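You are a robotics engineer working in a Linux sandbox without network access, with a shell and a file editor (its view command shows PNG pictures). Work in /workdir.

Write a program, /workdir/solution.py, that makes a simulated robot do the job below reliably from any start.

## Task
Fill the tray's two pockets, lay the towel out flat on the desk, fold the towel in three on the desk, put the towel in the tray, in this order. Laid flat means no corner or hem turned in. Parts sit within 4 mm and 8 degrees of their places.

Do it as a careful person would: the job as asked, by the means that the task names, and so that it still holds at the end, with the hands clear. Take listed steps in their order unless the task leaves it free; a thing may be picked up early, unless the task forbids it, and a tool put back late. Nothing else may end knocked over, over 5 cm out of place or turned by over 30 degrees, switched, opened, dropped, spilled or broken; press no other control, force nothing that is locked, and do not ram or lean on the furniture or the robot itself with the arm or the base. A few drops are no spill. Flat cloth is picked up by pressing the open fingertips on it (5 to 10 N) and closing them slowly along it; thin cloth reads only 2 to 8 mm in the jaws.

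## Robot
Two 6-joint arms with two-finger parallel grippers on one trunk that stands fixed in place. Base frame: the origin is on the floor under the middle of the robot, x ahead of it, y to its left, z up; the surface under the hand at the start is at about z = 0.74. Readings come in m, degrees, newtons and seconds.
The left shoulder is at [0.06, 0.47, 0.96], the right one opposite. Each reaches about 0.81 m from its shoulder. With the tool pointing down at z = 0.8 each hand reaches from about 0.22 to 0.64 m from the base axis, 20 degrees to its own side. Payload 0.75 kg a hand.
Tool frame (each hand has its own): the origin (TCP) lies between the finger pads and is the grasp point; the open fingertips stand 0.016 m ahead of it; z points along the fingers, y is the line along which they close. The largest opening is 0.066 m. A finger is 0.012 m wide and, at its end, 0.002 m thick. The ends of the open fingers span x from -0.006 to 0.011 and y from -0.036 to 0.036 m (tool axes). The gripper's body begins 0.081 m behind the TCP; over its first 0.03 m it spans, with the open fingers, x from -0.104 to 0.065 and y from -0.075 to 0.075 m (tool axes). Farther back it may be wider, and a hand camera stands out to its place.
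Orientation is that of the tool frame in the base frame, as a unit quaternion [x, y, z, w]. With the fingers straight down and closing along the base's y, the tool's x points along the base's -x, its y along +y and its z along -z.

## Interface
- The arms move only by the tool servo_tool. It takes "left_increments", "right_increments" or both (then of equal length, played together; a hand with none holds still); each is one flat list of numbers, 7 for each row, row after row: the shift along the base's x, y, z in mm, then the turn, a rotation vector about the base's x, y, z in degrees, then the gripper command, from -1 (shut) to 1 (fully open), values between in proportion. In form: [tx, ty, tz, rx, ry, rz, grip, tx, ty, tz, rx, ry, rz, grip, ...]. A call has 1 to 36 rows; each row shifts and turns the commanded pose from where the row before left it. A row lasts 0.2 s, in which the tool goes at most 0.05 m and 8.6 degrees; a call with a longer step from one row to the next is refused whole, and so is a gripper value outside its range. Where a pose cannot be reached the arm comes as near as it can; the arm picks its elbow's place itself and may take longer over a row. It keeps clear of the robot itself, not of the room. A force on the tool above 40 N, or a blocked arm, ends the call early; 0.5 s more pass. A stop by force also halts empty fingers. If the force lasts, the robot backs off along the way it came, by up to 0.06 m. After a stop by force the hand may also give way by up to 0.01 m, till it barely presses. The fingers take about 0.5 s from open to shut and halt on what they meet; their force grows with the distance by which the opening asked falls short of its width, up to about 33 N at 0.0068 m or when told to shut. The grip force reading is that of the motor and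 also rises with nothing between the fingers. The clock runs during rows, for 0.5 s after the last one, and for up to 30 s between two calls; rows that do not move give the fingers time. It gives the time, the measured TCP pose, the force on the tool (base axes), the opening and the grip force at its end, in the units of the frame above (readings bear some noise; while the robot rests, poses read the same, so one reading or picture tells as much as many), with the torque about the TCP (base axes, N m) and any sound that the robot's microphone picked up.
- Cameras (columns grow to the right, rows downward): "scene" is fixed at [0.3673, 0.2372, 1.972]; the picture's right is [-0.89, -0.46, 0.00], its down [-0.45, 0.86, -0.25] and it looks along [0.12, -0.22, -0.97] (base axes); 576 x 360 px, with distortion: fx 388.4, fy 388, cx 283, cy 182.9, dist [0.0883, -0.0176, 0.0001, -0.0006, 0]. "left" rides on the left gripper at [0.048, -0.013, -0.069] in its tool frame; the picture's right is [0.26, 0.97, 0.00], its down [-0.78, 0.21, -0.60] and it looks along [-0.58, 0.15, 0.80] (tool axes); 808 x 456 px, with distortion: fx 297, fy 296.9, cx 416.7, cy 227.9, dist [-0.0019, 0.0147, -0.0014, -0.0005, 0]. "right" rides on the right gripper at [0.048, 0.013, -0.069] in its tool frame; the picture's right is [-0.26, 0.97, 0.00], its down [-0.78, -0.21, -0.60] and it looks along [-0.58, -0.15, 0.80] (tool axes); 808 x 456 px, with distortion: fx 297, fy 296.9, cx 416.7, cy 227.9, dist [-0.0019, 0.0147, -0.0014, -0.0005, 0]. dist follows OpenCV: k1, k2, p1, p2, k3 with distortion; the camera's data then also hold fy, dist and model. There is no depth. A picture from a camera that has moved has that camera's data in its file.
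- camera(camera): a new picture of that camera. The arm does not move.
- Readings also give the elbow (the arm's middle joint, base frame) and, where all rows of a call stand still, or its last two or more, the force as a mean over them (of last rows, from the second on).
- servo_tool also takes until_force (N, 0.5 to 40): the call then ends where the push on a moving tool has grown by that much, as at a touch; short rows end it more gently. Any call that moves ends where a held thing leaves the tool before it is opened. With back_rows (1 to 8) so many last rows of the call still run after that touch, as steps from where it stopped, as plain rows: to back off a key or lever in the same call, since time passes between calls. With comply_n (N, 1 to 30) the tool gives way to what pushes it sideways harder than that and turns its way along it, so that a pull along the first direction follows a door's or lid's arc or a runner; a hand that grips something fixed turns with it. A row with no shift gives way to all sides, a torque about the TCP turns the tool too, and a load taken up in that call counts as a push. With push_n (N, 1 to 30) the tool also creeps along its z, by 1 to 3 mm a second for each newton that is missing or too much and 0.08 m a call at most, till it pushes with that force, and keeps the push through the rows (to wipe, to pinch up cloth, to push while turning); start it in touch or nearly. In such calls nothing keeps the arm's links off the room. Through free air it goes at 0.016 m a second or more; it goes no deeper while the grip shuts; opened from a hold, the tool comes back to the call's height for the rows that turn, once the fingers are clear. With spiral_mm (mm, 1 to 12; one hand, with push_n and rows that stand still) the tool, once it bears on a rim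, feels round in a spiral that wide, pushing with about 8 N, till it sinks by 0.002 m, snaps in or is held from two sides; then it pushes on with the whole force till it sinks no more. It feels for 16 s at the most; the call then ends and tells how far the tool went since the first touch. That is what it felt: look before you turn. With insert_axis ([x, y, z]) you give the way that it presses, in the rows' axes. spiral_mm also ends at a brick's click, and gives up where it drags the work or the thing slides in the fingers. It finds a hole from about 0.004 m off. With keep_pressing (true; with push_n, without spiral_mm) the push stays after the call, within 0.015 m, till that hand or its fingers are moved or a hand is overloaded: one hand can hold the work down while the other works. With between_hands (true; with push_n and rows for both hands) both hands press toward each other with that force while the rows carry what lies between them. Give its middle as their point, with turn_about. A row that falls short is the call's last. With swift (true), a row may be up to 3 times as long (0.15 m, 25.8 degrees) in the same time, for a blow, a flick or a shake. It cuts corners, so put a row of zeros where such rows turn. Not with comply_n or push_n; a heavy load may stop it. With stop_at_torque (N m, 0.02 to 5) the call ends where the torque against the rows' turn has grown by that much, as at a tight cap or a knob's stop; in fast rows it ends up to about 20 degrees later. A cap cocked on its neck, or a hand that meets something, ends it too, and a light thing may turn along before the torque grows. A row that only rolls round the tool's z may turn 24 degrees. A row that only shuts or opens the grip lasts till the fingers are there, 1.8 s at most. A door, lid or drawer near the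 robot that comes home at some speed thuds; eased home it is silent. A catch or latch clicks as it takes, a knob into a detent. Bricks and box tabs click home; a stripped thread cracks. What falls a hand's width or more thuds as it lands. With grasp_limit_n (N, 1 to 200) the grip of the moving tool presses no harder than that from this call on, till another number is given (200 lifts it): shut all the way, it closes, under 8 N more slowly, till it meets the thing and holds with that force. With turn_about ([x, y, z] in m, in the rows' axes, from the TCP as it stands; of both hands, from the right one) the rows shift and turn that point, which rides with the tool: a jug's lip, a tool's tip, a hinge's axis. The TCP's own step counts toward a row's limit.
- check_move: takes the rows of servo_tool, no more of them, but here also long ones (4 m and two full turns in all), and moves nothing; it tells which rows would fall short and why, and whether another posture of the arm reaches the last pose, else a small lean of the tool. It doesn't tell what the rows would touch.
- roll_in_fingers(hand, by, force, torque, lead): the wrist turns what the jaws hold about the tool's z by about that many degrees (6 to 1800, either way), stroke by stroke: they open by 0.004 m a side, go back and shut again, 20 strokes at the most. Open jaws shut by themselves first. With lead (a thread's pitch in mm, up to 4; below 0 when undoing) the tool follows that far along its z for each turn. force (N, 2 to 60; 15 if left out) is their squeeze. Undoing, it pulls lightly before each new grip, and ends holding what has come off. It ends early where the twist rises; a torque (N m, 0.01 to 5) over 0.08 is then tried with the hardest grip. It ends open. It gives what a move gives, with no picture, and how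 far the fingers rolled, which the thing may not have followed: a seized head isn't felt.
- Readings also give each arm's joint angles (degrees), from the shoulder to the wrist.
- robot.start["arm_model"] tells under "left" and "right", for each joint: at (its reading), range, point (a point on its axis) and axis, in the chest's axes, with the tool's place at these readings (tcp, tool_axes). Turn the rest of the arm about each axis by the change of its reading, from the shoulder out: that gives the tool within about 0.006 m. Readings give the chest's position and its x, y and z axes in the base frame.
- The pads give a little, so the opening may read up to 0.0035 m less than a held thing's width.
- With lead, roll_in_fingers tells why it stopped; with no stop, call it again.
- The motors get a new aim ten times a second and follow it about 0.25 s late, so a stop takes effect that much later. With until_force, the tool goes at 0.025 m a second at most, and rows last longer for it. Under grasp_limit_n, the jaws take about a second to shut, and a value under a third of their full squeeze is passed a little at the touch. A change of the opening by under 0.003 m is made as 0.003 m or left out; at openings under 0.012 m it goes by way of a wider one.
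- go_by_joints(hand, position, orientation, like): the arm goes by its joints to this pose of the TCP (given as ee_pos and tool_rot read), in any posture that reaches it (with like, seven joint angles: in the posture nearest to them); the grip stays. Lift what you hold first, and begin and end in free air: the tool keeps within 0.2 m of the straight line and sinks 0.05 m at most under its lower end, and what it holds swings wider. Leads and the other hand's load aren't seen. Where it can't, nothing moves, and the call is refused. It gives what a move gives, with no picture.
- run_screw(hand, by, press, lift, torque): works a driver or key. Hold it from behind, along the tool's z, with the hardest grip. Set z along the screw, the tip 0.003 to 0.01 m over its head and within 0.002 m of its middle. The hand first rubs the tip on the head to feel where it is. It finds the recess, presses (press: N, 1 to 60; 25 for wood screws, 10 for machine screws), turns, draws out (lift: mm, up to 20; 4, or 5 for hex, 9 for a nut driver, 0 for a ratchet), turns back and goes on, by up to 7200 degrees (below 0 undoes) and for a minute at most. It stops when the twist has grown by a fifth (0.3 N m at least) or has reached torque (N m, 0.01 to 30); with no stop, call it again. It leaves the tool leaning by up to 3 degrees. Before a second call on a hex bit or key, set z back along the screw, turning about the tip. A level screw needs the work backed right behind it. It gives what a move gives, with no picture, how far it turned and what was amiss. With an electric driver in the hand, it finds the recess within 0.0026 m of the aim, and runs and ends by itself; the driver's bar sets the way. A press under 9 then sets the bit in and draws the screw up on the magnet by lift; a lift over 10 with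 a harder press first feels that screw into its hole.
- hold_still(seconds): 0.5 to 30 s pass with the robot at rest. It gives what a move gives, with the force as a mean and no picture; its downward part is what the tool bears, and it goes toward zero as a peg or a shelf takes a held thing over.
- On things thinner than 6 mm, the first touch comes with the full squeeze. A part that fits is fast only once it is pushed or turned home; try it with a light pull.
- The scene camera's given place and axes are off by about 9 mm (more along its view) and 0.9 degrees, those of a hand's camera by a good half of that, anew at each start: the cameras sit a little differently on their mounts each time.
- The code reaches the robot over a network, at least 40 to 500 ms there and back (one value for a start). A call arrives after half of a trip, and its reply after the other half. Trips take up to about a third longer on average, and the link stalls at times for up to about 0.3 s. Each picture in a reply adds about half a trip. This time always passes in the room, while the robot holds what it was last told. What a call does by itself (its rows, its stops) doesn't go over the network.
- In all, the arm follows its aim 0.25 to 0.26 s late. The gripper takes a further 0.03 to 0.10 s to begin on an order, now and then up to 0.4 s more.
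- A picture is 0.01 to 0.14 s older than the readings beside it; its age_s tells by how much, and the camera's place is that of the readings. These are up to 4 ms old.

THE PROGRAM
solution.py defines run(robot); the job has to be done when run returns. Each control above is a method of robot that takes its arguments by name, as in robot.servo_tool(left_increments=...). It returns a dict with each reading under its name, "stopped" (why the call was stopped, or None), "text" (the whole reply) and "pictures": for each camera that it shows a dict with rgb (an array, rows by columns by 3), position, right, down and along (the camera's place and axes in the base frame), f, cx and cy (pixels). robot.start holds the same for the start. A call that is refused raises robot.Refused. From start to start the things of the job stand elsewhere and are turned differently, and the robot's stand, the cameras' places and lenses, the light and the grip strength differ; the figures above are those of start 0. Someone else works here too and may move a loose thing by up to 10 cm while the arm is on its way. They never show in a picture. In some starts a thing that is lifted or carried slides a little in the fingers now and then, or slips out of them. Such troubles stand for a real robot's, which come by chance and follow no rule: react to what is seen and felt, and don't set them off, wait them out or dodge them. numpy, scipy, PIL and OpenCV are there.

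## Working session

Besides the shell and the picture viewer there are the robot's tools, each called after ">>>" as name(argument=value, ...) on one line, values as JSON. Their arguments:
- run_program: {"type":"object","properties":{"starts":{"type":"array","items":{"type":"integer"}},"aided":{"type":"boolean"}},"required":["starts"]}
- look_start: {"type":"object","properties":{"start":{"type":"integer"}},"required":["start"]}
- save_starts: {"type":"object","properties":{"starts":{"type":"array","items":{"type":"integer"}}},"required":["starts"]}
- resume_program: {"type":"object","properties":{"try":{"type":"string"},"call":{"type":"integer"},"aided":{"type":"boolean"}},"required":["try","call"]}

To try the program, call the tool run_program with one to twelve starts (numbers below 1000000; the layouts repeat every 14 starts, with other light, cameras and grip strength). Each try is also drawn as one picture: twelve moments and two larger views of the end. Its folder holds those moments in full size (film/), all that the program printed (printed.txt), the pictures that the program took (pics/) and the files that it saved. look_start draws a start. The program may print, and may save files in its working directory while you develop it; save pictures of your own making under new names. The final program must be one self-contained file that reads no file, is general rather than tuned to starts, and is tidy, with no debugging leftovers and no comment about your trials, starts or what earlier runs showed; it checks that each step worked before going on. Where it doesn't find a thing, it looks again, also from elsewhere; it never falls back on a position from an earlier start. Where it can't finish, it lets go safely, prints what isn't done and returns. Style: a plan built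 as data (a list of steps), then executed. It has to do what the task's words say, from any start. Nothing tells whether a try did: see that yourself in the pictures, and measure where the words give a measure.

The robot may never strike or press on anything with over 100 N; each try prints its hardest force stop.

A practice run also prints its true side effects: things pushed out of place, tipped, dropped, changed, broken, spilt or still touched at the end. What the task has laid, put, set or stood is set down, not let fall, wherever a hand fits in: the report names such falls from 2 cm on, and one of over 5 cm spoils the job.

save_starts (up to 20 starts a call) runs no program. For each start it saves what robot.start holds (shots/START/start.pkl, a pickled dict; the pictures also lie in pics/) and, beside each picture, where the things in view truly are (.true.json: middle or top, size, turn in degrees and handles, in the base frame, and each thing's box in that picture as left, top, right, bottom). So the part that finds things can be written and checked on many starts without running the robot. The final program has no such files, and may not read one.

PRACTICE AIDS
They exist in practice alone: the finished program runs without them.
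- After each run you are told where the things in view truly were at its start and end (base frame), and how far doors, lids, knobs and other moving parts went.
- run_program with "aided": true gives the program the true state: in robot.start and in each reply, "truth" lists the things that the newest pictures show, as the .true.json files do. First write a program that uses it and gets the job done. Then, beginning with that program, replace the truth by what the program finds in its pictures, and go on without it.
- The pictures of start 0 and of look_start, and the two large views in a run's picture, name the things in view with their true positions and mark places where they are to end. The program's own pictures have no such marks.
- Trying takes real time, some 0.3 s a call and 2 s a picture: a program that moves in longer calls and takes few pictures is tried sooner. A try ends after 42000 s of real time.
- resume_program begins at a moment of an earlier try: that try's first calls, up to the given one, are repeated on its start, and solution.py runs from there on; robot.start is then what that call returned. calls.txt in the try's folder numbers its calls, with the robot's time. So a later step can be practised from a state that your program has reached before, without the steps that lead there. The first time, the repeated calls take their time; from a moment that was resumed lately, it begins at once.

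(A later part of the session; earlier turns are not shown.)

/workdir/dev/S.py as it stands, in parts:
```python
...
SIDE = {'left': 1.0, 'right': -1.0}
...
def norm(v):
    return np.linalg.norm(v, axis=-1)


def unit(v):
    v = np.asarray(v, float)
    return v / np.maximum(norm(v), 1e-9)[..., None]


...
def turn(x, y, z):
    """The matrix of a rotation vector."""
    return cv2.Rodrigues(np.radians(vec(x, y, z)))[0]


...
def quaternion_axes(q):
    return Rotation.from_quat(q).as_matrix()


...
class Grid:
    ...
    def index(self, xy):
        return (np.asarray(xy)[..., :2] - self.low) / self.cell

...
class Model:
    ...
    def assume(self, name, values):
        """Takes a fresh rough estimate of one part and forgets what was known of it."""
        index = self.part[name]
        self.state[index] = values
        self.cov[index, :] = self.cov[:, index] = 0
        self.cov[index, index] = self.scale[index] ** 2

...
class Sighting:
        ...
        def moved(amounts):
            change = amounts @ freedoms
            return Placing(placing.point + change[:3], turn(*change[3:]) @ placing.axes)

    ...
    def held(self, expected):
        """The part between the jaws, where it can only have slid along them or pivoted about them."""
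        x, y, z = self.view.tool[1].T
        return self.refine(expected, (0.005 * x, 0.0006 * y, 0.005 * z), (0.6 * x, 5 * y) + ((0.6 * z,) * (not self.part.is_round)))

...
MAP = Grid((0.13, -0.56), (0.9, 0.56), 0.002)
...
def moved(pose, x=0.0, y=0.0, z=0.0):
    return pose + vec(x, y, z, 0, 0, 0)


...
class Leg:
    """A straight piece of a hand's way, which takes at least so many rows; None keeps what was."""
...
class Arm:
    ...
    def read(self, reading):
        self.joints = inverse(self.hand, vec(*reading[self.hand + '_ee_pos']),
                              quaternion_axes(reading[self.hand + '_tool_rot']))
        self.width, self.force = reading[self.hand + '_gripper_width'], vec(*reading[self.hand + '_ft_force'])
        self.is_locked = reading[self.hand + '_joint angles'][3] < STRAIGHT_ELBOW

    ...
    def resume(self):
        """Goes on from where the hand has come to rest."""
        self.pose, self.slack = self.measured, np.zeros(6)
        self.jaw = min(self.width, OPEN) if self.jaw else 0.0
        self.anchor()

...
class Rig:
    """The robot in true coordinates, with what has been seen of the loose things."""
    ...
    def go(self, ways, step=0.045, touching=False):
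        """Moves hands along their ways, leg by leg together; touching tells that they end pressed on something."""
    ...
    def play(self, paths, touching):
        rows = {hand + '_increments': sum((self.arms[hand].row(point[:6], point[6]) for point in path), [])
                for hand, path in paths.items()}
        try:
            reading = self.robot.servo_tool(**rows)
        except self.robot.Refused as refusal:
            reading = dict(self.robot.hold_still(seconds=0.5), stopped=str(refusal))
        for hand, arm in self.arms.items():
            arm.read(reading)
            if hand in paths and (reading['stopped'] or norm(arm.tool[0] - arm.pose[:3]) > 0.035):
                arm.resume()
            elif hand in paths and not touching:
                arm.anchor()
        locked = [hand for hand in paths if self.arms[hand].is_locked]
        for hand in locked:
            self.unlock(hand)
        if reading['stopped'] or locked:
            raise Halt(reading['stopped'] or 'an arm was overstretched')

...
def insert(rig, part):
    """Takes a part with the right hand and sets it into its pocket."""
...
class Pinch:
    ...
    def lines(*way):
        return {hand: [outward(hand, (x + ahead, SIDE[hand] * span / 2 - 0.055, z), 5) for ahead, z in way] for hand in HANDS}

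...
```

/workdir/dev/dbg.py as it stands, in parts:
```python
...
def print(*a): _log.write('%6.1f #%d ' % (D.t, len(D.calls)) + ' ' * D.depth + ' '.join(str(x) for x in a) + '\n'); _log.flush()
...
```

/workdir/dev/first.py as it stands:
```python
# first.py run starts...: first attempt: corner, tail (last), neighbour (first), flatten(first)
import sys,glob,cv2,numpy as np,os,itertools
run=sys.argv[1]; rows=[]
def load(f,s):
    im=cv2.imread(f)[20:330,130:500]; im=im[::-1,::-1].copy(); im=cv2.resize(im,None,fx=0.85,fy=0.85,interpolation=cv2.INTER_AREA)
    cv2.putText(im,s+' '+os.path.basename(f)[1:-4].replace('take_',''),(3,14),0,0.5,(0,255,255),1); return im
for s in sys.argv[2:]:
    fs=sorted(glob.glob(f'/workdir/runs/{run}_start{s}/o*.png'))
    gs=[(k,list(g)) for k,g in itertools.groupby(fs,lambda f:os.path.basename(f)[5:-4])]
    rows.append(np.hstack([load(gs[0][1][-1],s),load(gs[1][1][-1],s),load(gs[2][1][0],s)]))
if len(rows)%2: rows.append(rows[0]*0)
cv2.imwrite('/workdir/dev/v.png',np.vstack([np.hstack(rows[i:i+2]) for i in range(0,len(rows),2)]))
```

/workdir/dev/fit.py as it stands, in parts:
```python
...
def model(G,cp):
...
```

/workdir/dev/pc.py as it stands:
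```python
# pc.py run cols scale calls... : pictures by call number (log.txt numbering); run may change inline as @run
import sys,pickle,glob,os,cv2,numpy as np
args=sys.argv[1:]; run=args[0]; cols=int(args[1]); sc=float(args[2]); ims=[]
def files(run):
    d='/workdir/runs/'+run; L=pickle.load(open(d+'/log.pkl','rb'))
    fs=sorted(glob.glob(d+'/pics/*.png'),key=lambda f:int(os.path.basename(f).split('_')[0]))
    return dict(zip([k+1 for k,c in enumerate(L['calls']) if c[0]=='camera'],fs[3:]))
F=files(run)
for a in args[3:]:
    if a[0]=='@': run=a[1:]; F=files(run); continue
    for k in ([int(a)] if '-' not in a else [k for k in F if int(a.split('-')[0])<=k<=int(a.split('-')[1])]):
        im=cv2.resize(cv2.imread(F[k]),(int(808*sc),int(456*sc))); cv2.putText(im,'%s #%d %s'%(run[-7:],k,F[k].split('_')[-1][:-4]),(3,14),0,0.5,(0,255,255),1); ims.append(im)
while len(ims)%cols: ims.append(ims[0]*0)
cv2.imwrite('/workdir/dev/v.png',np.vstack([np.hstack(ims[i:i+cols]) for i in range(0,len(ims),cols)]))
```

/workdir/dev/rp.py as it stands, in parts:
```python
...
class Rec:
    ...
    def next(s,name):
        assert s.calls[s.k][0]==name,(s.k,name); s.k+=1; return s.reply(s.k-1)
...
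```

View /workdir/dev/v.png

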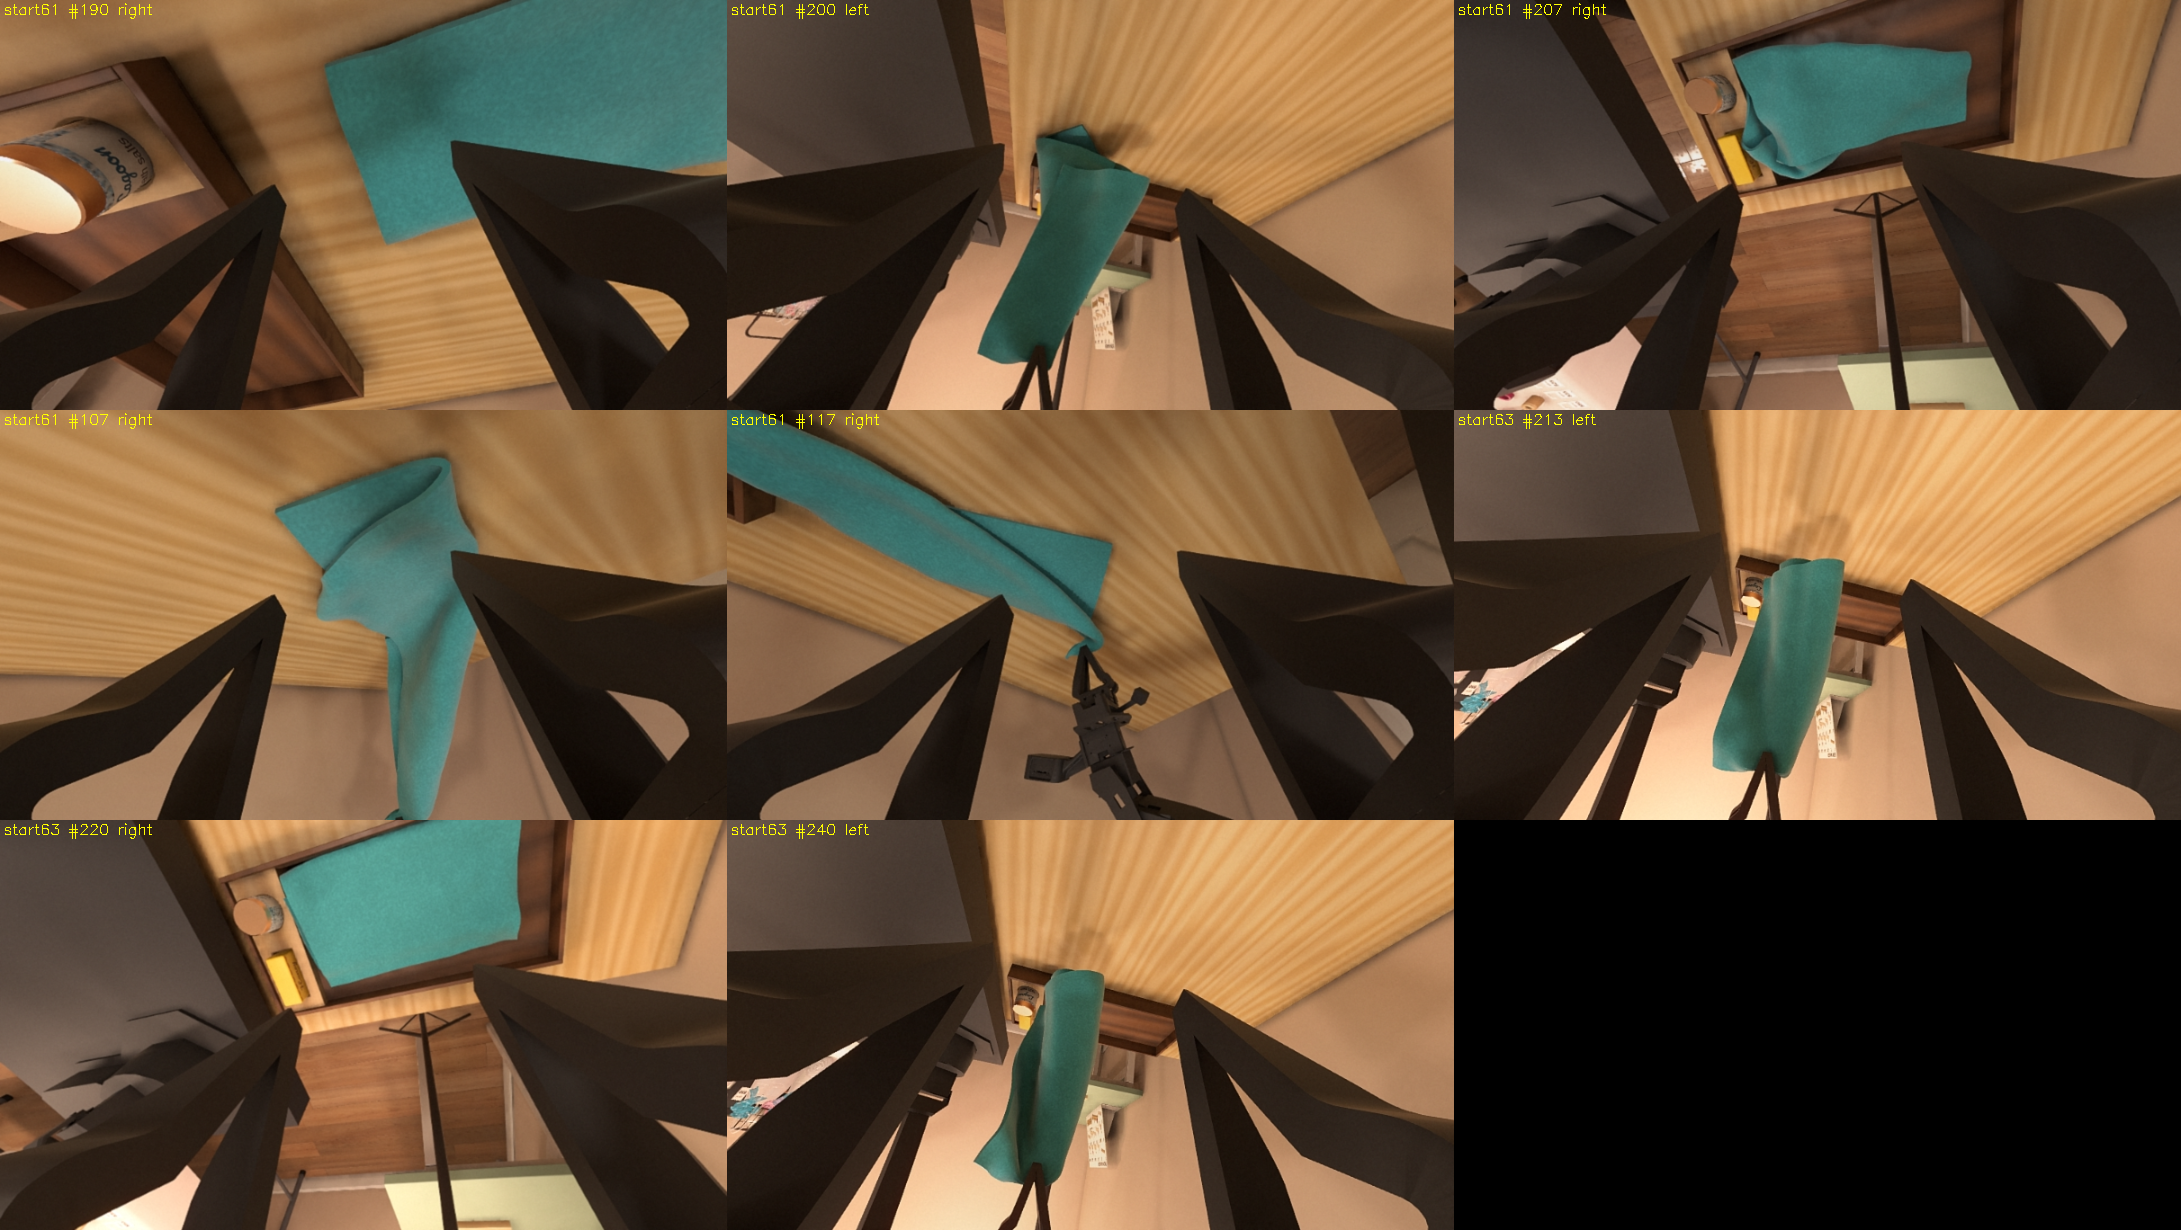

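```bash
mkdir -p /workdir/dev/ls && cd /workdir && cat > dev/ls/cloth.py <<'E'
# my own rough model of a towel, a desk and two free-floating grippers, for trying motions
import mujoco, numpy as np, cv2, time
from scipy.spatial.transform import Rotation
L,W=0.415,0.277
def xml(nx=19,ny=13,young=2e4,dt=0.002,mu=0.6,mucloth=0.6,mass=0.05,solver='CG',its=30,fingers=False,tray=None,damp=0.0,selfc='auto',ref=0.006):
    hands=''; eq=''; act=''
    for h in ('left','right'):
        f=''
        if fingers:
            for s,n in ((1,'a'),(-1,'b')):
                f+=f'<body name="{h}{n}" gravcomp="1"><joint name="{h}{n}" type="slide" axis="0 {s} 0" range="0 0.033" armature="0.3" damping="60" solreflimit="0.004 1"/><geom type="mesh" mesh="f{n}" mass="0.05" friction="1.0" contype="2" conaffinity="1" solref="{ref} 1"/></body>'
                act+=f'<position name="{h}{n}" joint="{h}{n}" kp="4000" forcerange="-30 30"/>'
            eq+=f'<joint joint1="{h}a" joint2="{h}b" solref="0.004 1"/>'
            js=''.join(f'<joint name="{h}{a}" type="slide" axis="{v}" damping="150"/>' for a,v in zip('xyz',('1 0 0','0 1 0','0 0 1')))
            hands+=f'<body name="{h}" mocap="true" pos="0.3 {0.5 if h=="left" else -0.5} 1.2"><body name="{h}_s" gravcomp="1"><inertial pos="0 0 0" mass="1" diaginertia="1e-3 1e-3 1e-3"/>'+js.replace('damping','stiffness="2000" damping')+f+'</body></body>'
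        else: hands+=f'<body name="{h}" mocap="true" pos="0.3 {0.5 if h=="left" else -0.5} 1.2"/>'
    def fm(s): return ' '.join(f'{x} {s*y} {z}' for x,y,z in [(0,0,0.0155),(0.0096,0,0.0155),(0,0.002,0.0155),(0.0096,0.002,0.0155),(-0.012,0,-0.06),(0.022,0,-0.06),(-0.012,0.025,-0.06),(0.022,0.025,-0.06)])
    t=''
    if tray:
        x,y=tray
        for p,s in (((0,0,0.7425),(0.2,0.1,0.0025)),((0,0.097,0.757),(0.2,0.003,0.017)),((0,-0.097,0.757),(0.2,0.003,0.017)),((0.197,0,0.757),(0.003,0.1,0.017)),((-0.197,0,0.757),(0.003,0.1,0.017)),((-0.161,0,0.753),(0.033,0.094,0.0135)),((-0.161,0.048,0.78),(0.02,0.02,0.032)),((-0.161,-0.038,0.77),(0.014,0.035,0.025))):
            t+=f'<geom type="box" pos="{x+p[0]} {y+p[1]} {p[2]}" size="{s[0]} {s[1]} {s[2]}" friction="{mu}" contype="1" conaffinity="1" priority="1"/>'
    return f'''<mujoco><size memory="200M"/><option timestep="{dt}" solver="{solver}" iterations="{its}" tolerance="1e-6" integrator="Euler" jacobian="sparse" viscosity="0" density="0"/>
<asset><mesh name="fa" vertex="{fm(1)}"/><mesh name="fb" vertex="{fm(-1)}"/></asset>
<worldbody><geom type="plane" size="2 2 .1" pos="0 0 0.74" friction="{mu}" priority="1" solref="{ref} 1" contype="1" conaffinity="1"/>{t}{hands}
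<flexcomp name="c" type="grid" count="{nx} {ny} 1" spacing="{L/(nx-1)} {W/(ny-1)} 0.02" pos="0.5 0 0.7435" radius="0.003" dim="2" mass="{mass}">
<edge equality="true" solref="0.004 1"/><contact selfcollide="{selfc}" internal="false" condim="3" friction="{mucloth}" solref="{ref} 1" contype="1" conaffinity="1"/>
<elasticity young="{young}" poisson="0" thickness="0.003" elastic2d="bend" damping="{damp}"/></flexcomp></worldbody>
<equality>{eq}</equality><actuator>{act}</actuator></mujoco>'''
if __name__=='__main__':
    for kw in (dict(),dict(solver='Newton',its=5),dict(nx=16,ny=11),dict(nx=13,ny=9),dict(nx=13,ny=9,solver='Newton',its=5)):
        m=mujoco.MjModel.from_xml_string(xml(**kw)); d=mujoco.MjData(m)
        t=time.time(); mujoco.mj_step(m,d,200); print(kw,m.nv,d.ncon,d.nefc,(time.time()-t)/200*1000,'ms',d.flexvert_xpos[:,2].mean())
E
cd dev/ls && timeout 500 python3 cloth.py
```

```text
{} 741 50 878 1.0071659088134766 ms 0.7410769245306732
{'solver': 'Newton', 'its': 5} 741 50 878 2.5868070125579834 ms 0.7412689371404494
{'nx': 16, 'ny': 11} 528 50 675 0.784904956817627 ms 0.7419052414194311
{'nx': 13, 'ny': 9} 351 50 508 0.5408847332000732 ms 0.7423844010419242
{'nx': 13, 'ny': 9, 'solver': 'Newton', 'its': 5} 351 50 508 1.1453509330749512 ms 0.7423194229262007
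```

```bash
cd /workdir/dev/ls && python3 - <<'E'
s=open('cloth.py').read()
a=s.index('<flexcomp'); b=s.index('<equality>')
s=s[:a]+'''{bodies}</worldbody><deformable>{flexes}</deformable>
'''+s[b:].replace('<equality>{eq}','<equality><flex flex="c" solref="0.004 1" solimp="0.95 0.99 0.001"/>{eq}')
s=s.replace("    t=''\n","""    t=''
    bodies=''.join(f'<body name="v{i}_{j}" pos="{0.5+L*(i/(nx-1)-.5)} {W*(j/(ny-1)-.5)} 0.743"><inertial pos="0 0 0" mass="{mass/nx/ny}" diaginertia="1e-9 1e-9 1e-9"/>'+''.join(f'<joint type="slide" axis="{a}" damping="{drag*mass/nx/ny}"/>' for a in ('1 0 0','0 1 0','0 0 1'))+'</body>' for i in range(nx) for j in range(ny))
    def flex(name,i0,i1,j0,j1,inner):
        ids=[(i,j) for i in range(i0,i1+1) for j in range(j0,j1+1)]; ix={p:k for k,p in enumerate(ids)}; el=[]
        for i in range(i0,i1):
            for j in range(j0,j1):
                a,b,c,d=ix[i,j],ix[i+1,j],ix[i+1,j+1],ix[i,j+1]
                el+=[a,b,c,a,c,d] if (i+j)%2 or not alt else [a,b,d,b,c,d]
        return f'<flex name="{name}" dim="2" radius="0.003" body="{" ".join("v%d_%d"%p for p in ids)}" vertex="{"0 0 0 "*len(ids)}" element="{" ".join(map(str,el))}">{inner}</flex>'
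    flexes=flex('c',0,nx-1,0,ny-1,f'<contact contype="0" conaffinity="0" selfcollide="none" internal="false"/><elasticity young="{young}" poisson="0" thickness="0.003" elastic2d="bend" damping="{damp}"/>')
    I=np.linspace(0,nx-1,4).round().astype(int); J=np.linspace(0,ny-1,3).round().astype(int)
    for a in range(3):
        for b in range(2): flexes+=flex(f'p{a}{b}',I[a],I[a+1],J[b],J[b+1],f'<contact selfcollide="{selfc}" internal="false" condim="3" friction="{mucloth}" solref="{ref} 1" solimp="0.95 0.99 0.001" contype="1" conaffinity="1"/>')
""").replace("ref=0.006)","ref=0.005,drag=1.0,alt=True)")
open('cloth.py','w').write(s)
E
timeout 500 python3 cloth.py
```

```text
{} 741 294 1854 1.1651277542114258 ms 0.7429941668180688
{'solver': 'Newton', 'its': 5} 741 294 1854 2.42095947265625 ms 0.7429941642589841
{'nx': 16, 'ny': 11} 528 216 1339 0.8351850509643555 ms 0.7429943040745619
{'nx': 13, 'ny': 9} 351 150 908 0.5115652084350586 ms 0.7429945165468284
{'nx': 13, 'ny': 9, 'solver': 'Newton', 'its': 5} 351 150 908 0.7839977741241455 ms 0.7429945135346362WARNING: flex 'p00' is not rigid and has no equality constraints or passive forces
Element name 'p00', id 1, line 4

WARNING: flex 'p01' is not rigid and has no equality constraints or passive forces
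Element name 'p01', id 2, line 4

WARNING: flex 'p10' is not rigid and has no equality constraints or passive forces
Element name 'p10', id 3, line 4

WARNING: flex 'p11' is not rigid and has no equality constraints or passive forces
Element name 'p11', id 4, line 4

WARNING: flex 'p20' is not rigid and has no equality constraints or passive forces
Element name 'p20', id 5, line 4

WARNING: flex 'p21' is not rigid and has no equality constraints or passive forces
Element name 'p21', id 6, line 4

WARNING: flex 'p00' is not rigid and has no equality constraints or passive forces
Element name 'p00', id 1, line 4

WARNING: flex 'p01' is not rigid and has no equality constraints or passive forces
Element name 'p01', id 2, line 4

WARNING: flex 'p10' is not rigid and has no equality constraints or passive forces
Element name 'p10', id 3, line 4

WARNING: flex 'p11' is not rigid and has no equality constraints or passive forces
Element name 'p11', id 4, line 4

WARNING: flex 'p20' is not rigid and has no equality constraints or passive forces
Element name 'p20', id 5, line 4

WARNING: flex 'p21' is not rigid and has no equality constraints or passive forces
Element name 'p21', id 6, line 4

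WARNING: flex 'p00' is not rigid and has no equality constraints or passive forces
Element name 'p00', id 1, line 4

WARNING: flex 'p01' is not rigid and has no equality constraints or passive forces
Element name 'p01', id 2, line 4

WARNING: flex 'p10' is not rigid and has no equality constraints or passive forces
Element name 'p10', id 3, line 4

WARNING: flex 'p11' is not rigid and has no equality constraints or passive forces
Element name 'p11', id 4, line 4

WARNING: flex 'p20' is not rigid and has no equality constraints or passive forces
Element name 'p20', id 5, line 4

WARNING: flex 'p21' is not rigid and has no equality constraints or passive forces
Element name 'p21', id 6, line 4

WARNING: flex 'p00' is not rigid and has no equality constraints or passive forces
Element name 'p00', id 1, line 4

WARNING: flex 'p01' is not rigid and has no equality constraints or passive forces
Element name 'p01', id 2, line 4

WARNING: flex 'p10' is not rigid and has no equality constraints or passive forces
Element name 'p10', id 3, line 4

WARNING: flex 'p11' is not rigid and has no equality constraints or passive forces
Element name 'p11', id 4, line 4

WARNING: flex 'p20' is not rigid and has no equality constraints or passive forces
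Element name 'p20', id 5, line 4

WARNING: flex 'p21' is not rigid and has no equality constraints or passive forces
Element name 'p21', id 6, line 4

WARNING: flex 'p00' is not rigid and has no equality constraints or passive forces
Element name 'p00', id 1, line 4

WARNING: flex 'p01' is not rigid and has no equality constraints or passive forces
Element name 'p01', id 2, line 4

WARNING: flex 'p10' is not rigid and has no equality constraints or passive forces
Element name 'p10', id 3, line 4

WARNING: flex 'p11' is not rigid and has no equality constraints or passive forces
Element name 'p11', id 4, line 4

WARNING: flex 'p20' is not rigid and has no equality constraints or passive forces
Element name 'p20', id 5, line 4

WARNING: flex 'p21' is not rigid and has no equality constraints or passive forces
Element name 'p21', id 6, line 4
```

```bash
cd /workdir && cat dev/mk.py && sed -n 1,192p dev/src/a_geometry.py | grep -E "^def |^class |^[A-Z_, ]+ =|    def " && grep -nE "^def |^class |    def " dev/src/b_model.py && sed -n '/^class Model/,/def view/p' dev/src/b_model.py
```

```text
import glob,sys
def source():
    return ''.join(open(f).read() for f in sorted(glob.glob('/workdir/dev/src/[a-z]_*.py')))
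def build():
    open('/workdir/dev/S.py','w').write(source())
if __name__=='__main__':
    build()
    if len(sys.argv)>1:
        extra=''.join(open('/workdir/dev/'+f).read() for f in sys.argv[1:] if f!='final')
        open('/workdir/solution.py','w').write(source()+extra)
        compile(source()+extra,'solution.py','exec')
HANDS = ('left', 'right')
SIDE = {'left': 1.0, 'right': -1.0}
OTHER = {'left': 'right', 'right': 'left'}
DESK_Z, DESK_HALF = 0.74, (0.2975, 0.495)
PLATFORM_END, PLATFORM_Z = 0.17, 0.83
class Trouble(Exception):
def vec(*values):
def norm(v):
def unit(v):
def heading(v):
def toward(angle):
def across(v):
def wrap(angle, period=360.0):
def turn(x, y, z):
def rotvec(matrix):
def quaternion_axes(q):
STRAIGHT_DOWN = np.diag([-1.0, 1.0, -1.0])
def axes_of(pose):
def pose_of(hand, point, axes):
SHOULDER = {hand: vec(0.06, 0.47 * SIDE[hand], 0.96) for hand in HANDS}
UPPER_ARM = vec(0.0596, 0.0, 0.3)
FOREARM = 0.3
WRIST_TO_TCP = 0.1997
LONGEST_SPAN, WORKING_SPAN, EASY_SPAN = 0.603, 0.587, 0.578  # from shoulder to wrist
def bearing_of(hand, point):
def forward(hand, q):
def inverse(hand, point, axes):
class Camera:
    def of(picture):
    def at(self, place, axes):
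    def project(self, points):
    def shows(self, pixels, margin=2):
    def ground(self, pixels, z):
def sample(image, pixels, outside=0.0):
class Grid:
    def __init__(self, low, high, cell):
    def points(self, z):
    def index(self, xy):
    def value(self, image, xy):
20:def edge(frame, start, end, light, count):
27:def box_side(frame, centre, half, axis, sign, z, light, count):
33:def tray_edges(eye):
58:def finger_outlines(width):
62:def finger_edges(width):
75:def wood_lightness(rgb):
80:class View:
92:class Model:
102:    def __init__(self, start):
116:    def desk(self):
122:    def tray(self):
126:    def from_tray(self, xy):
129:    def to_tray(self, xy):
132:    def on_desk(self, xy, margin=0.0):
136:    def over_tray(self, xy, margin=0.0):
139:    def assume(self, name, values):
146:    def tool(self, hand, joints, state=None):
152:    def joints(self, hand, pose):
157:    def wrist_span(self, hand, pose):
162:    def view(self, name, picture, joints=None, width=0.0):
174:    def poses(self, view, state):
184:    def locate(self, view, state):
194:    def pixels(self, view, edges, state, columns=slice(1, 4)):
207:    def room_edges(self, eye):
221:    def fit_fingers(self, view):
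224:    def fit_room(self, view, covered=0):
228:    def fit(self, view, edges, image, blocked):
267:    def search(self, contrast, offsets, slope):
282:def step_response(image, pixels, normal, offsets, blocked=None):
294:def strongest(response, offsets, least=0.015):
306:def from_above(view, grid, z):
312:def largest_patch(mask):
317:def rough_tray(view):
337:def rough_desk(view, ignored):
class Model:
    """Estimates the errors of arms and cameras and the places of desk and tray from edges in pictures.

    An arm has six joint offsets, a shift, and a turn and a shift of its camera's mount. The
    last six numbers of the state are the small errors of one picture alone.
    """
    ARM = [0.6, 0.3, 0.3, 2.5, 2.5, 2.5] + [0.008] * 3 + [0.6] * 3 + [0.005] * 3
    SPREADS = {'left': ARM, 'right': ARM, 'scene': [0.7] * 3 + [0.007] * 3, 'desk': [0.015, 0.015, 0.002, 0.002],
               'tray': [0.01, 0.01, 2.0], 'picture': [0.12] * 3 + [0.0004] * 3}

    def __init__(self, start):
        ends = np.cumsum([len(s) for s in self.SPREADS.values()])
        self.part = {name: np.arange(end - len(s), end) for (name, s), end in zip(self.SPREADS.items(), ends)}
        self.scale = np.concatenate(list(self.SPREADS.values()))
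        self.state = np.zeros(len(self.scale))
        self.cov = np.diag(self.scale ** 2)
        self.gain = {}
        self.random = np.random.default_rng(0)
        self.mount = {}
        for hand in HANDS:
            camera, axes = Camera.of(start['pictures'][hand]), quaternion_axes(start[hand + '_tool_rot'])
            self.mount[hand] = (axes.T @ (camera.place - start[hand + '_ee_pos']), axes.T @ camera.axes)

    @property
    def desk(self):
        """The near right and the far left corner of the desk's top."""
        middle, half = self.state[self.part['desk']].reshape(2, 2)
        return np.array([middle - half, middle + half])

    @property
    def tray(self):
        """The x, y and yaw of the tray's middle."""
        return self.state[self.part['tray']]

    def from_tray(self, xy):
        return self.tray[:2] + np.asarray(xy) @ turn(0, 0, self.tray[2])[:2, :2].T

    def to_tray(self, xy):
        return (np.asarray(xy)[..., :2] - self.tray[:2]) @ turn(0, 0, self.tray[2])[:2, :2]

    def on_desk(self, xy, margin=0.0):
        xy = np.asarray(xy)[..., :2]
        return np.all((xy > self.desk[0] + margin) & (xy < self.desk[1] - margin), axis=-1)

    def over_tray(self, xy, margin=0.0):
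        return np.all(np.abs(self.to_tray(xy)) < TRAY_HALF + margin, axis=-1)

    def assume(self, name, values):
        """Takes a fresh rough estimate of one part and forgets what was known of it."""
        index = self.part[name]
        self.state[index] = values
        self.cov[index, :] = self.cov[:, index] = 0
        self.cov[index, index] = self.scale[index] ** 2

    def tool(self, hand, joints, state=None):
        """Where the tool truly is when the joints read so."""
        errors = (self.state if state is None else state)[self.part[hand]]
        point, axes = forward(hand, joints + errors[:6])
        return point + errors[6:9], axes

    def joints(self, hand, pose):
        """What the joints read when the tool truly has this pose."""
        errors = self.state[self.part[hand]]
        return inverse(hand, pose[:3] - errors[6:9], axes_of(pose)) - errors[:6]

    def wrist_span(self, hand, pose):
        """How far the arm has to stretch from shoulder to wrist for a pose."""
        shoulder = SHOULDER[hand] + self.state[self.part[hand]][6:9]
        return norm(pose[:3] - WRIST_TO_TCP * axes_of(pose)[:, 2] - shoulder)

    def view(self, name, picture, joints=None, width=0.0):
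```

```bash
cd /workdir/dev/ls && python3 - <<'E'
s=open('cloth.py').read()
s=s.replace("<equality><flex flex=\"c\" solref=\"0.004 1\" solimp=\"0.95 0.99 0.001\"/>{eq}","<equality><flex flex=\"c\" solref=\"0.004 1\" solimp=\"0.95 0.99 0.001\"/>{eq}{ties}")
s=s.replace("    t=''\n","    t=''\n    ties=''.join(f'<connect name=\"{h}{k}\" body1=\"v0_0\" body2=\"{h}\" anchor=\"0 0 0\" active=\"false\" solref=\"0.005 1\" solimp=\"0.99 0.999 0.001\"/>' for h in ('left','right') for k in range(16))\n",1)
s=s[:s.index("if __name__")]
open('cloth.py','w').write(s)
E
cat > local.py <<'E'
# runs the program's towel steps on my own cloth model (ideal pinches, perfect arms, top-down masks)
import sys,os,glob,pickle,time,warnings,copy
os.environ['OMP_NUM_THREADS']=os.environ['OPENBLAS_NUM_THREADS']='1'
import numpy as np,cv2,mujoco
from scipy.spatial.transform import Rotation,Slerp
sys.path.insert(0,'/workdir/dev/ls'); import cloth
cv2.setNumThreads(1); mujoco.set_mju_user_warning(lambda m:None); warnings.filterwarnings('ignore')
np.set_printoptions(precision=3,suppress=True,linewidth=200)
PARAMS=dict(nx=19,ny=13,young=6e3,dt=0.002,mu=0.6,mucloth=0.8,its=25,drag=1.5)
class Sim:
    def __init__(s,seed=0,**kw):
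        s.p=dict(PARAMS,**kw); s.m=mujoco.MjModel.from_xml_string(cloth.xml(**s.p)); s.d=mujoco.MjData(s.m); mujoco.mj_forward(s.m,s.d)
        s.nx,s.ny=s.p['nx'],s.p['ny']; s.n=s.nx*s.ny; s.rest=s.d.flexvert_xpos[:s.n].copy(); s.flat=s.rest[:,:2]-s.rest[:,:2].min(0)
        s.tri=s.m.flex_elem[:3*s.m.flex_elemnum[0]].reshape(-1,3).copy(); s.rng=np.random.default_rng(seed)
        s.held={'left':None,'right':None}; s.t=0.0; s.active=0.0; s.corners=[0,s.ny-1,s.n-1,s.n-s.ny]; s.calm=0
    @property
    def v(s): return s.rest+s.d.qpos[:3*s.n].reshape(-1,3)
    def set(s,v): s.d.qpos[:3*s.n]=(v-s.rest).ravel(); s.d.qvel[:]=0
    def mid(s,h): return 0 if h=='left' else 1
    def place(s,h,p,R): s.d.mocap_pos[s.mid(h)]=p; s.d.mocap_quat[s.mid(h)]=np.roll(Rotation.from_matrix(R).as_quat(),1)
    def pose(s,h): return s.d.mocap_pos[s.mid(h)].copy(),Rotation.from_quat(np.roll(s.d.mocap_quat[s.mid(h)],-1)).as_matrix()
    def tie(s,h,ids,anchors):
        for k in range(16):
            e=s.m.equality(h+str(k)).id; s.d.eq_active[e]=k<len(ids)
            if k<len(ids): s.m.eq_obj1id[e]=s.m.flex_vertbodyid[ids[k]]; s.m.eq_data[e,:3]=0; s.m.eq_data[e,3:6]=anchors[k]
        s.held[h]=dict(ids=np.array(ids),anchors=np.array(anchors)) if len(ids) else None
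    def advance(s,goals={},T=0.2,anchors={}):
        s.t+=T
        if not any(s.held.values()) and s.calm>=2:
            for h,(p,R) in goals.items(): s.place(h,p,R)
            return
        starts={h:s.pose(h) for h in goals}
        still=not anchors and all(not s.held[h] or (np.linalg.norm(p-starts[h][0])<2e-4 and np.abs(R-starts[h][1]).max()<2e-3) for h,(p,R) in goals.items())
        if still and s.calm>=2:
            for h,(p,R) in goals.items(): s.place(h,p,R)
            return
        s.active+=T; n=int(round(T/s.p['dt'])); f=np.arange(1,n+1)/n; v0=s.v
        P={h:starts[h][0]+f[:,None]*(p-starts[h][0]) for h,(p,R) in goals.items()}
        Q={h:np.roll(Slerp([0,1],Rotation.from_matrix([starts[h][1],R]))(f).as_quat(),1,axis=1) for h,(p,R) in goals.items()}
        A={h:(s.m.equality(h+'0').id,s.held[h]['anchors'].copy(),a) for h,a in anchors.items()}
        for k in range(n):
            for h in goals: s.d.mocap_pos[s.mid(h)]=P[h][k]; s.d.mocap_quat[s.mid(h)]=Q[h][k]
            for h,(e,a,b) in A.items(): s.m.eq_data[e:e+len(a),3:6]=a+f[k]*(b-a)
            mujoco.mj_step(s.m,s.d)
        for h,a in anchors.items(): s.held[h]['anchors']=a
        s.calm=s.calm+1 if still and np.abs(s.v-v0).max()<0.002 else 0
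    def settle(s,T=1.0):
        s.calm=0
        for _ in range(int(T/0.2)): s.advance()
    def catch(s,h,opening,noise=0.003):
        p,R=s.pose(h); p=p+np.r_[s.rng.normal(0,noise,2),0]; v=s.v
        tip=p+R@[0.005,0,0.0155]; ey=R[:2,1]/np.linalg.norm(R[:2,1]); ex=np.array([ey[1],-ey[0]])
        a,b=(v[:,:2]-tip[:2])@ex,(v[:,:2]-tip[:2])@ey
        ok=(np.abs(a)<0.0135)&(np.abs(b)<opening/2+0.002)&(v[:,2]<0.8)
        ids=np.flatnonzero(ok)
        if not len(ids): return False
        if s.rng.random()<0.3:      # only the upper layers
            top=ids[np.argmax(v[ids,2])]; ids=ids[(np.linalg.norm(s.flat[ids]-s.flat[top],axis=1)<0.06)|(v[ids,2]>v[top,2]-0.008)]
        ids=ids[np.argsort(-v[ids,2])][:16]; local=(v[ids]-s.pose(h)[0])@R
        s.tie(h,ids,local); s.calm=0
        goal=local.copy(); bb=b[ids]; goal[:,1]=0.16*bb
        lo,hi=bb.min(),bb.max(); rise=np.minimum(bb-lo,hi-bb) if len(ids)>1 else 0*bb
        layer=v[ids,2]-0.743
        goal[:,2]=0.011-0.8*rise-0.6*layer; goal[:,1]+=np.sign(bb)*0.2*layer; goal[:,0]=0.005+a[ids]*np.sign(R[:2,0]@ex)
        s.held[h]['first']=local; return goal
    def limit(s):
        if not all(s.held.values()): return 9
        a,b=(s.flat[x['ids']] for x in s.held.values()); return np.linalg.norm(a[:,None]-b,axis=-1).min()+0.004
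    def heap(s,at,yaw):
        "like the starts: lifted near the middle and let down with a twist"
        R=Rotation.from_euler('z',yaw,degrees=True).as_matrix(); c=s.rest.mean(0); v=(s.rest-c)@R.T+[*at,0.743]; s.set(v)
        k=np.argmin(np.linalg.norm(s.flat-np.array([0.415,0.277])*(0.5+s.rng.uniform(-0.15,0.15,2)),axis=1)); p=v[k]
        s.place('left',p,np.eye(3)); ids=[k,k+1,k+s.ny]; s.tie('left',ids,v[ids]-p); s.calm=0
        s.advance({'left':(p+[0,0,0.3],np.eye(3))},0.8); s.advance({},0.3)
        s.advance({'left':(p+[*s.rng.normal(0,0.02,2),0.05],Rotation.from_euler('z',s.rng.uniform(-120,120),degrees=True).as_matrix())},1.0); s.tie('left',[],[]); s.settle(0.6)
    def open(s):
        return s.mask().sum()*0.002**2/0.415/0.277
    def mask(s,low=(0.13,-0.56),shape=(386,561)):
        im=np.zeros(shape,np.uint8); px=np.round(16*((s.v[:,:2]-low)/0.002)[:,::-1]).astype(np.int32)
        for t in s.tri: cv2.fillConvexPoly(im,px[t],1,8,4)
        return im
    def draw(s,view='top',size=300,label='',marks=()):
        v=s.v
        if view=='top': uv=np.c_[0.5-v[:,1],0.88-v[:,0]]*size/0.8; depth=v[:,2]; f=lambda p:np.array([0.5-p[1],0.88-p[0]])*size/0.8
        elif view=='front': uv=np.c_[0.4-v[:,1],1.36-v[:,2]]*size/0.8; depth=-v[:,0]; f=lambda p:np.array([0.4-p[1],1.36-p[2]])*size/0.8
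        else: uv=np.c_[v[:,0]-0.1,1.36-v[:,2]]*size/0.8; depth=-v[:,1]; f=lambda p:np.array([p[0]-0.1,1.36-p[2]])*size/0.8
        im=np.full((int(size*0.87),size,3),(70,140,190),np.uint8); px=np.round(16*uv).astype(np.int32)
        N=np.cross(v[s.tri[:,1]]-v[s.tri[:,0]],v[s.tri[:,2]]-v[s.tri[:,0]]); N/=np.linalg.norm(N,axis=1)[:,None]+1e-12
        eye={'top':[0,0,1],'front':[-1,0,0],'side':[0,-1,0]}[view]; sg=np.sign(N@eye); sh=0.55+0.45*np.clip(sg*(N@(0.8*np.array(eye)+[0.3,0.35,0.3])),0,1)
        i,j=np.divmod(np.arange(s.n),s.ny)
        for k in np.argsort(depth[s.tri].mean(1)):
            t=s.tri[k]; col=np.array((150,170,60) if sg[k]>0 else (170,130,70))*sh[k]; cv2.fillConvexPoly(im,px[t],col.tolist(),16,4)
            for a,b in ((0,1),(1,2),(2,0)):
                a,b=t[a],t[b]
                if i[a]==i[b] and i[a] in (0,s.nx-1): cv2.line(im,px[a],px[b],(0,255,255),1,16,4)
                if j[a]==j[b] and j[a] in (0,s.ny-1): cv2.line(im,px[a],px[b],(255,255,255),1,16,4)
        for c in s.corners: cv2.circle(im,px[c],40,(0,0,255),-1,16,4)
        for h in s.held:
            if s.held[h]: cv2.circle(im,np.round(16*f(s.pose(h)[0])).astype(int),80,(0,0,0),2,16,4)
        for p in marks: cv2.circle(im,np.round(16*f(p)).astype(int),70,(255,0,255),1,16,4)
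        cv2.putText(im,label,(2,11),0,0.4,(0,0,0),1,16); return im
    def where(s,h):
        "held vertices on the flat towel: nearest corner, distance of nearest and farthest"
        if not s.held[h]: return None
        D=np.linalg.norm(s.flat[s.held[h]['ids']][:,None]-s.flat[s.corners],axis=-1); c=np.argmin(D.min(0)); return int(c),int(1000*D[:,c].min()),int(1000*D[:,c].max())
def load(src='/workdir/dev/src',patch=None):
    code=''.join(open(f).read() for f in sorted(glob.glob(src+'/[a-z]_*.py')))
    import types; S=types.ModuleType('S'); sys.modules['S']=S; exec(compile(code,'S','exec'),S.__dict__)
    if patch: exec(open(patch).read(),S.__dict__)
    return S
START=pickle.load(open('/workdir/shots/0/start.pkl','rb'))
def harness(S,sim,desk_x=0.2,log=None):
    S.JOINT_PLAY=np.zeros(6); pics=[]; lines=[]
    def say(*a): lines.append('%5.0f '%sim.t+' '.join(map(str,a)))
    class Robot:
        class Refused(Exception): pass
        start=START
        def __init__(r):
            r.cmd={h:(np.array(START[h+'_ee_pos'],float),S.quaternion_axes(START[h+'_tool_rot'])) for h in S.HANDS}; r.jaw=dict.fromkeys(S.HANDS,0.066)
            for h in S.HANDS: sim.place(h,*r.cmd[h])
        def reading(r,stopped=None):
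            o=dict(stopped=stopped,time=sim.t)
            for h in S.HANDS:
                p,R=sim.pose(h); o.update({h+'_ee_pos':p,h+'_tool_rot':Rotation.from_matrix(R).as_quat(),h+'_gripper_width':max(r.jaw[h],0.005 if sim.held[h] else 0),h+'_ft_force':[0,0,14],h+'_joint angles':[0,0,0,60,0,60,0]})
            return o
        def actual(r):
            g=dict(r.cmd); d=g['left'][0]-g['right'][0]; over=np.linalg.norm(d)-sim.limit()
            if over>0: g={h:(p-S.SIDE[h]*over/2*d/np.linalg.norm(d),R) for h,(p,R) in g.items()}
            return g,over
        def servo_tool(r,swift=False,**kw):
            rows={k[:-11]:np.reshape(v,(-1,7)) for k,v in kw.items() if k.endswith('_increments')}
            for k in range(len(next(iter(rows.values())))):
                for h,x in rows.items():
                    p,R=r.cmd[h]; r.cmd[h]=(p+x[k,:3]/1000,S.turn(*x[k,3:6])@R); r.jaw[h]=(x[k,6]+1)/2*0.066
                    if r.jaw[h]>0.02 and sim.held[h]: sim.tie(h,[],[]); sim.calm=0
                g,over=r.actual(); sim.advance(g)
                if over>0.07: r.cmd=g; say('FORCE STOP'); return r.reading('force')
            sim.advance({},0.2); sim.advance({},0.2); sim.t+=0.5
            return r.reading()
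        def hold_still(r,seconds): sim.settle(seconds); return r.reading()
    robot=Robot(); rig=S.Rig(robot)
    rig.model.assume('desk',[desk_x+0.2975,0.01,0.2975,0.495]); rig.model.assume('tray',[desk_x+0.2435,-0.335,0])
    class Cam:
        place=np.array([0.5,0,30.0])
        def project(c,pts): return ((pts[...,:2]-S.MAP.low)/0.002)[...,::-1]
    class View:
        camera=Cam(); hidden=0
        def __init__(w,name): w.name=name; w.ev=2*cv2.dilate(sim.mask(S.MAP.low,S.MAP.xy.shape[:2]),np.ones((2,2),np.uint8)).astype(np.float32)-1
    rig.look=View; S.towel_evidence=lambda w:w.ev
    def press(rig,pinches):
        rig.go({h:S.Leg(p.pose,p.opening) for h,p in pinches.items()}); sim.t+=3
    def shut(rig,pinches):
        snap('pinch '+stack[-1] if stack else '',marks=[p.pose[:3]+np.r_[p.slide,0] for p in pinches.values()])
        goals={h:sim.catch(h,p.opening) for h,p in pinches.items()}
        if any(g is False for g in goals.values()):
            for h in pinches: sim.tie(h,[],[])
            say('missed'); rig.go({h:S.moved(p.pose,z=0.06) for h,p in pinches.items()}); return False
        sim.advance({h:(sim.pose(h)[0]+np.r_[p.slide,0],sim.pose(h)[1]) for h,p in pinches.items()},0.6,goals)
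        for h in pinches: robot.cmd[h]=sim.pose(h); robot.jaw[h]=0; rig.arms[h].read(robot.reading()); rig.arms[h].jaw=0; rig.arms[h].resume()
        rig.go({h:S.Leg(S.moved(rig.arms[h].pose,z=0.045),0.0,rows=2) for h in pinches}); rig.let_go_at=None; sim.t+=2
        say('  holds',sim.where('left'),sim.where('right'),'limit %.3f'%sim.limit()); return True
    real=S.__dict__.setdefault('_release',S.release)
    def release(rig,sweeps):
        A={}
        for h,dr in sweeps.items():
            x=sim.held[h]
            if x and 'first' in x:
                p,R=sim.pose(h); ids=x['ids']; u=np.r_[S.unit(np.array(dr,float)),0]; w=sim.v[ids].copy()
                inner=np.argmax(np.abs(x['first'][:,1]-x['first'][np.argmin(np.linalg.norm(sim.flat[ids][:,None]-sim.flat[sim.corners],axis=-1).min(1)),1]))
                out=np.abs(x['first'][:,1]-x['first'][inner,1]); w=w+out[:,None]*u*0.9; w[:,2]=sim.v[ids,2].min()-0.004; A[h]=(w-p)@R
        if A: sim.advance({},0.4,A)
        real(rig,sweeps)
    S.press,S.shut_on_cloth,S.release=press,shut,release
    stack=[]
    def snap(label,view='top',marks=()): pics.append(sim.draw(view,label='%d %s'%(sim.t,label),marks=marks))
    rig.snap,rig.say,rig.pics,rig.lines,rig.stack,rig.sim=snap,say,pics,lines,stack,sim
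    return rig
def montage(pics,cols,path='/workdir/dev/v.png'):
    pics=list(pics)
    while len(pics)%cols: pics.append(pics[0]*0)
    cv2.imwrite(path,np.vstack([np.hstack(pics[i:i+cols]) for i in range(0,len(pics),cols)]))
E
cat > t1.py <<'E'
from local import *
S=load(); pics=[]
for young in map(float,sys.argv[1].split(',')):
    t=time.time(); sim=Sim(1,young=young); sim.heap((0.52,0.3),30); rig=harness(S,sim); rig.snap('heap %g top %.3f open %.2f'%(young,sim.v[:,2].max(),sim.open()))
    draw=S.draw
    def d2(rig,lines,step=0.045,rest=0):
        draw(rig,lines,step,rest)
        if rest: rig.snap('hang','front')
    S.draw=d2
    try:
        for f in (S.take_corner,S.take_tail,S.take_neighbour): rig.stack[:]=[f.__name__]; f(rig)
    except S.Trouble as e: rig.say(e); rig.snap('fail')
    S.draw=draw
    print('\n'.join(rig.lines),'real %.0f active %.0f'%(time.time()-t,sim.active)); pics+=(rig.pics+[rig.pics[0]*0]*6)[:6]
montage(pics,6)
E
timeout 550 python3 t1.py 2e3,8e3,3e4
```

```text
Traceback (most recent call last):
  File "/workdir/dev/ls/t1.py", line 11, in <module>
    for f in (S.take_corner,S.take_tail,S.take_neighbour): rig.stack[:]=[f.__name__]; f(rig)
                                                                                      ~^^^^^
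  File "S", line 1650, in take_corner
  File "S", line 1484, in overview
AttributeError: 'NoneType' object has no attribute 'found'
```

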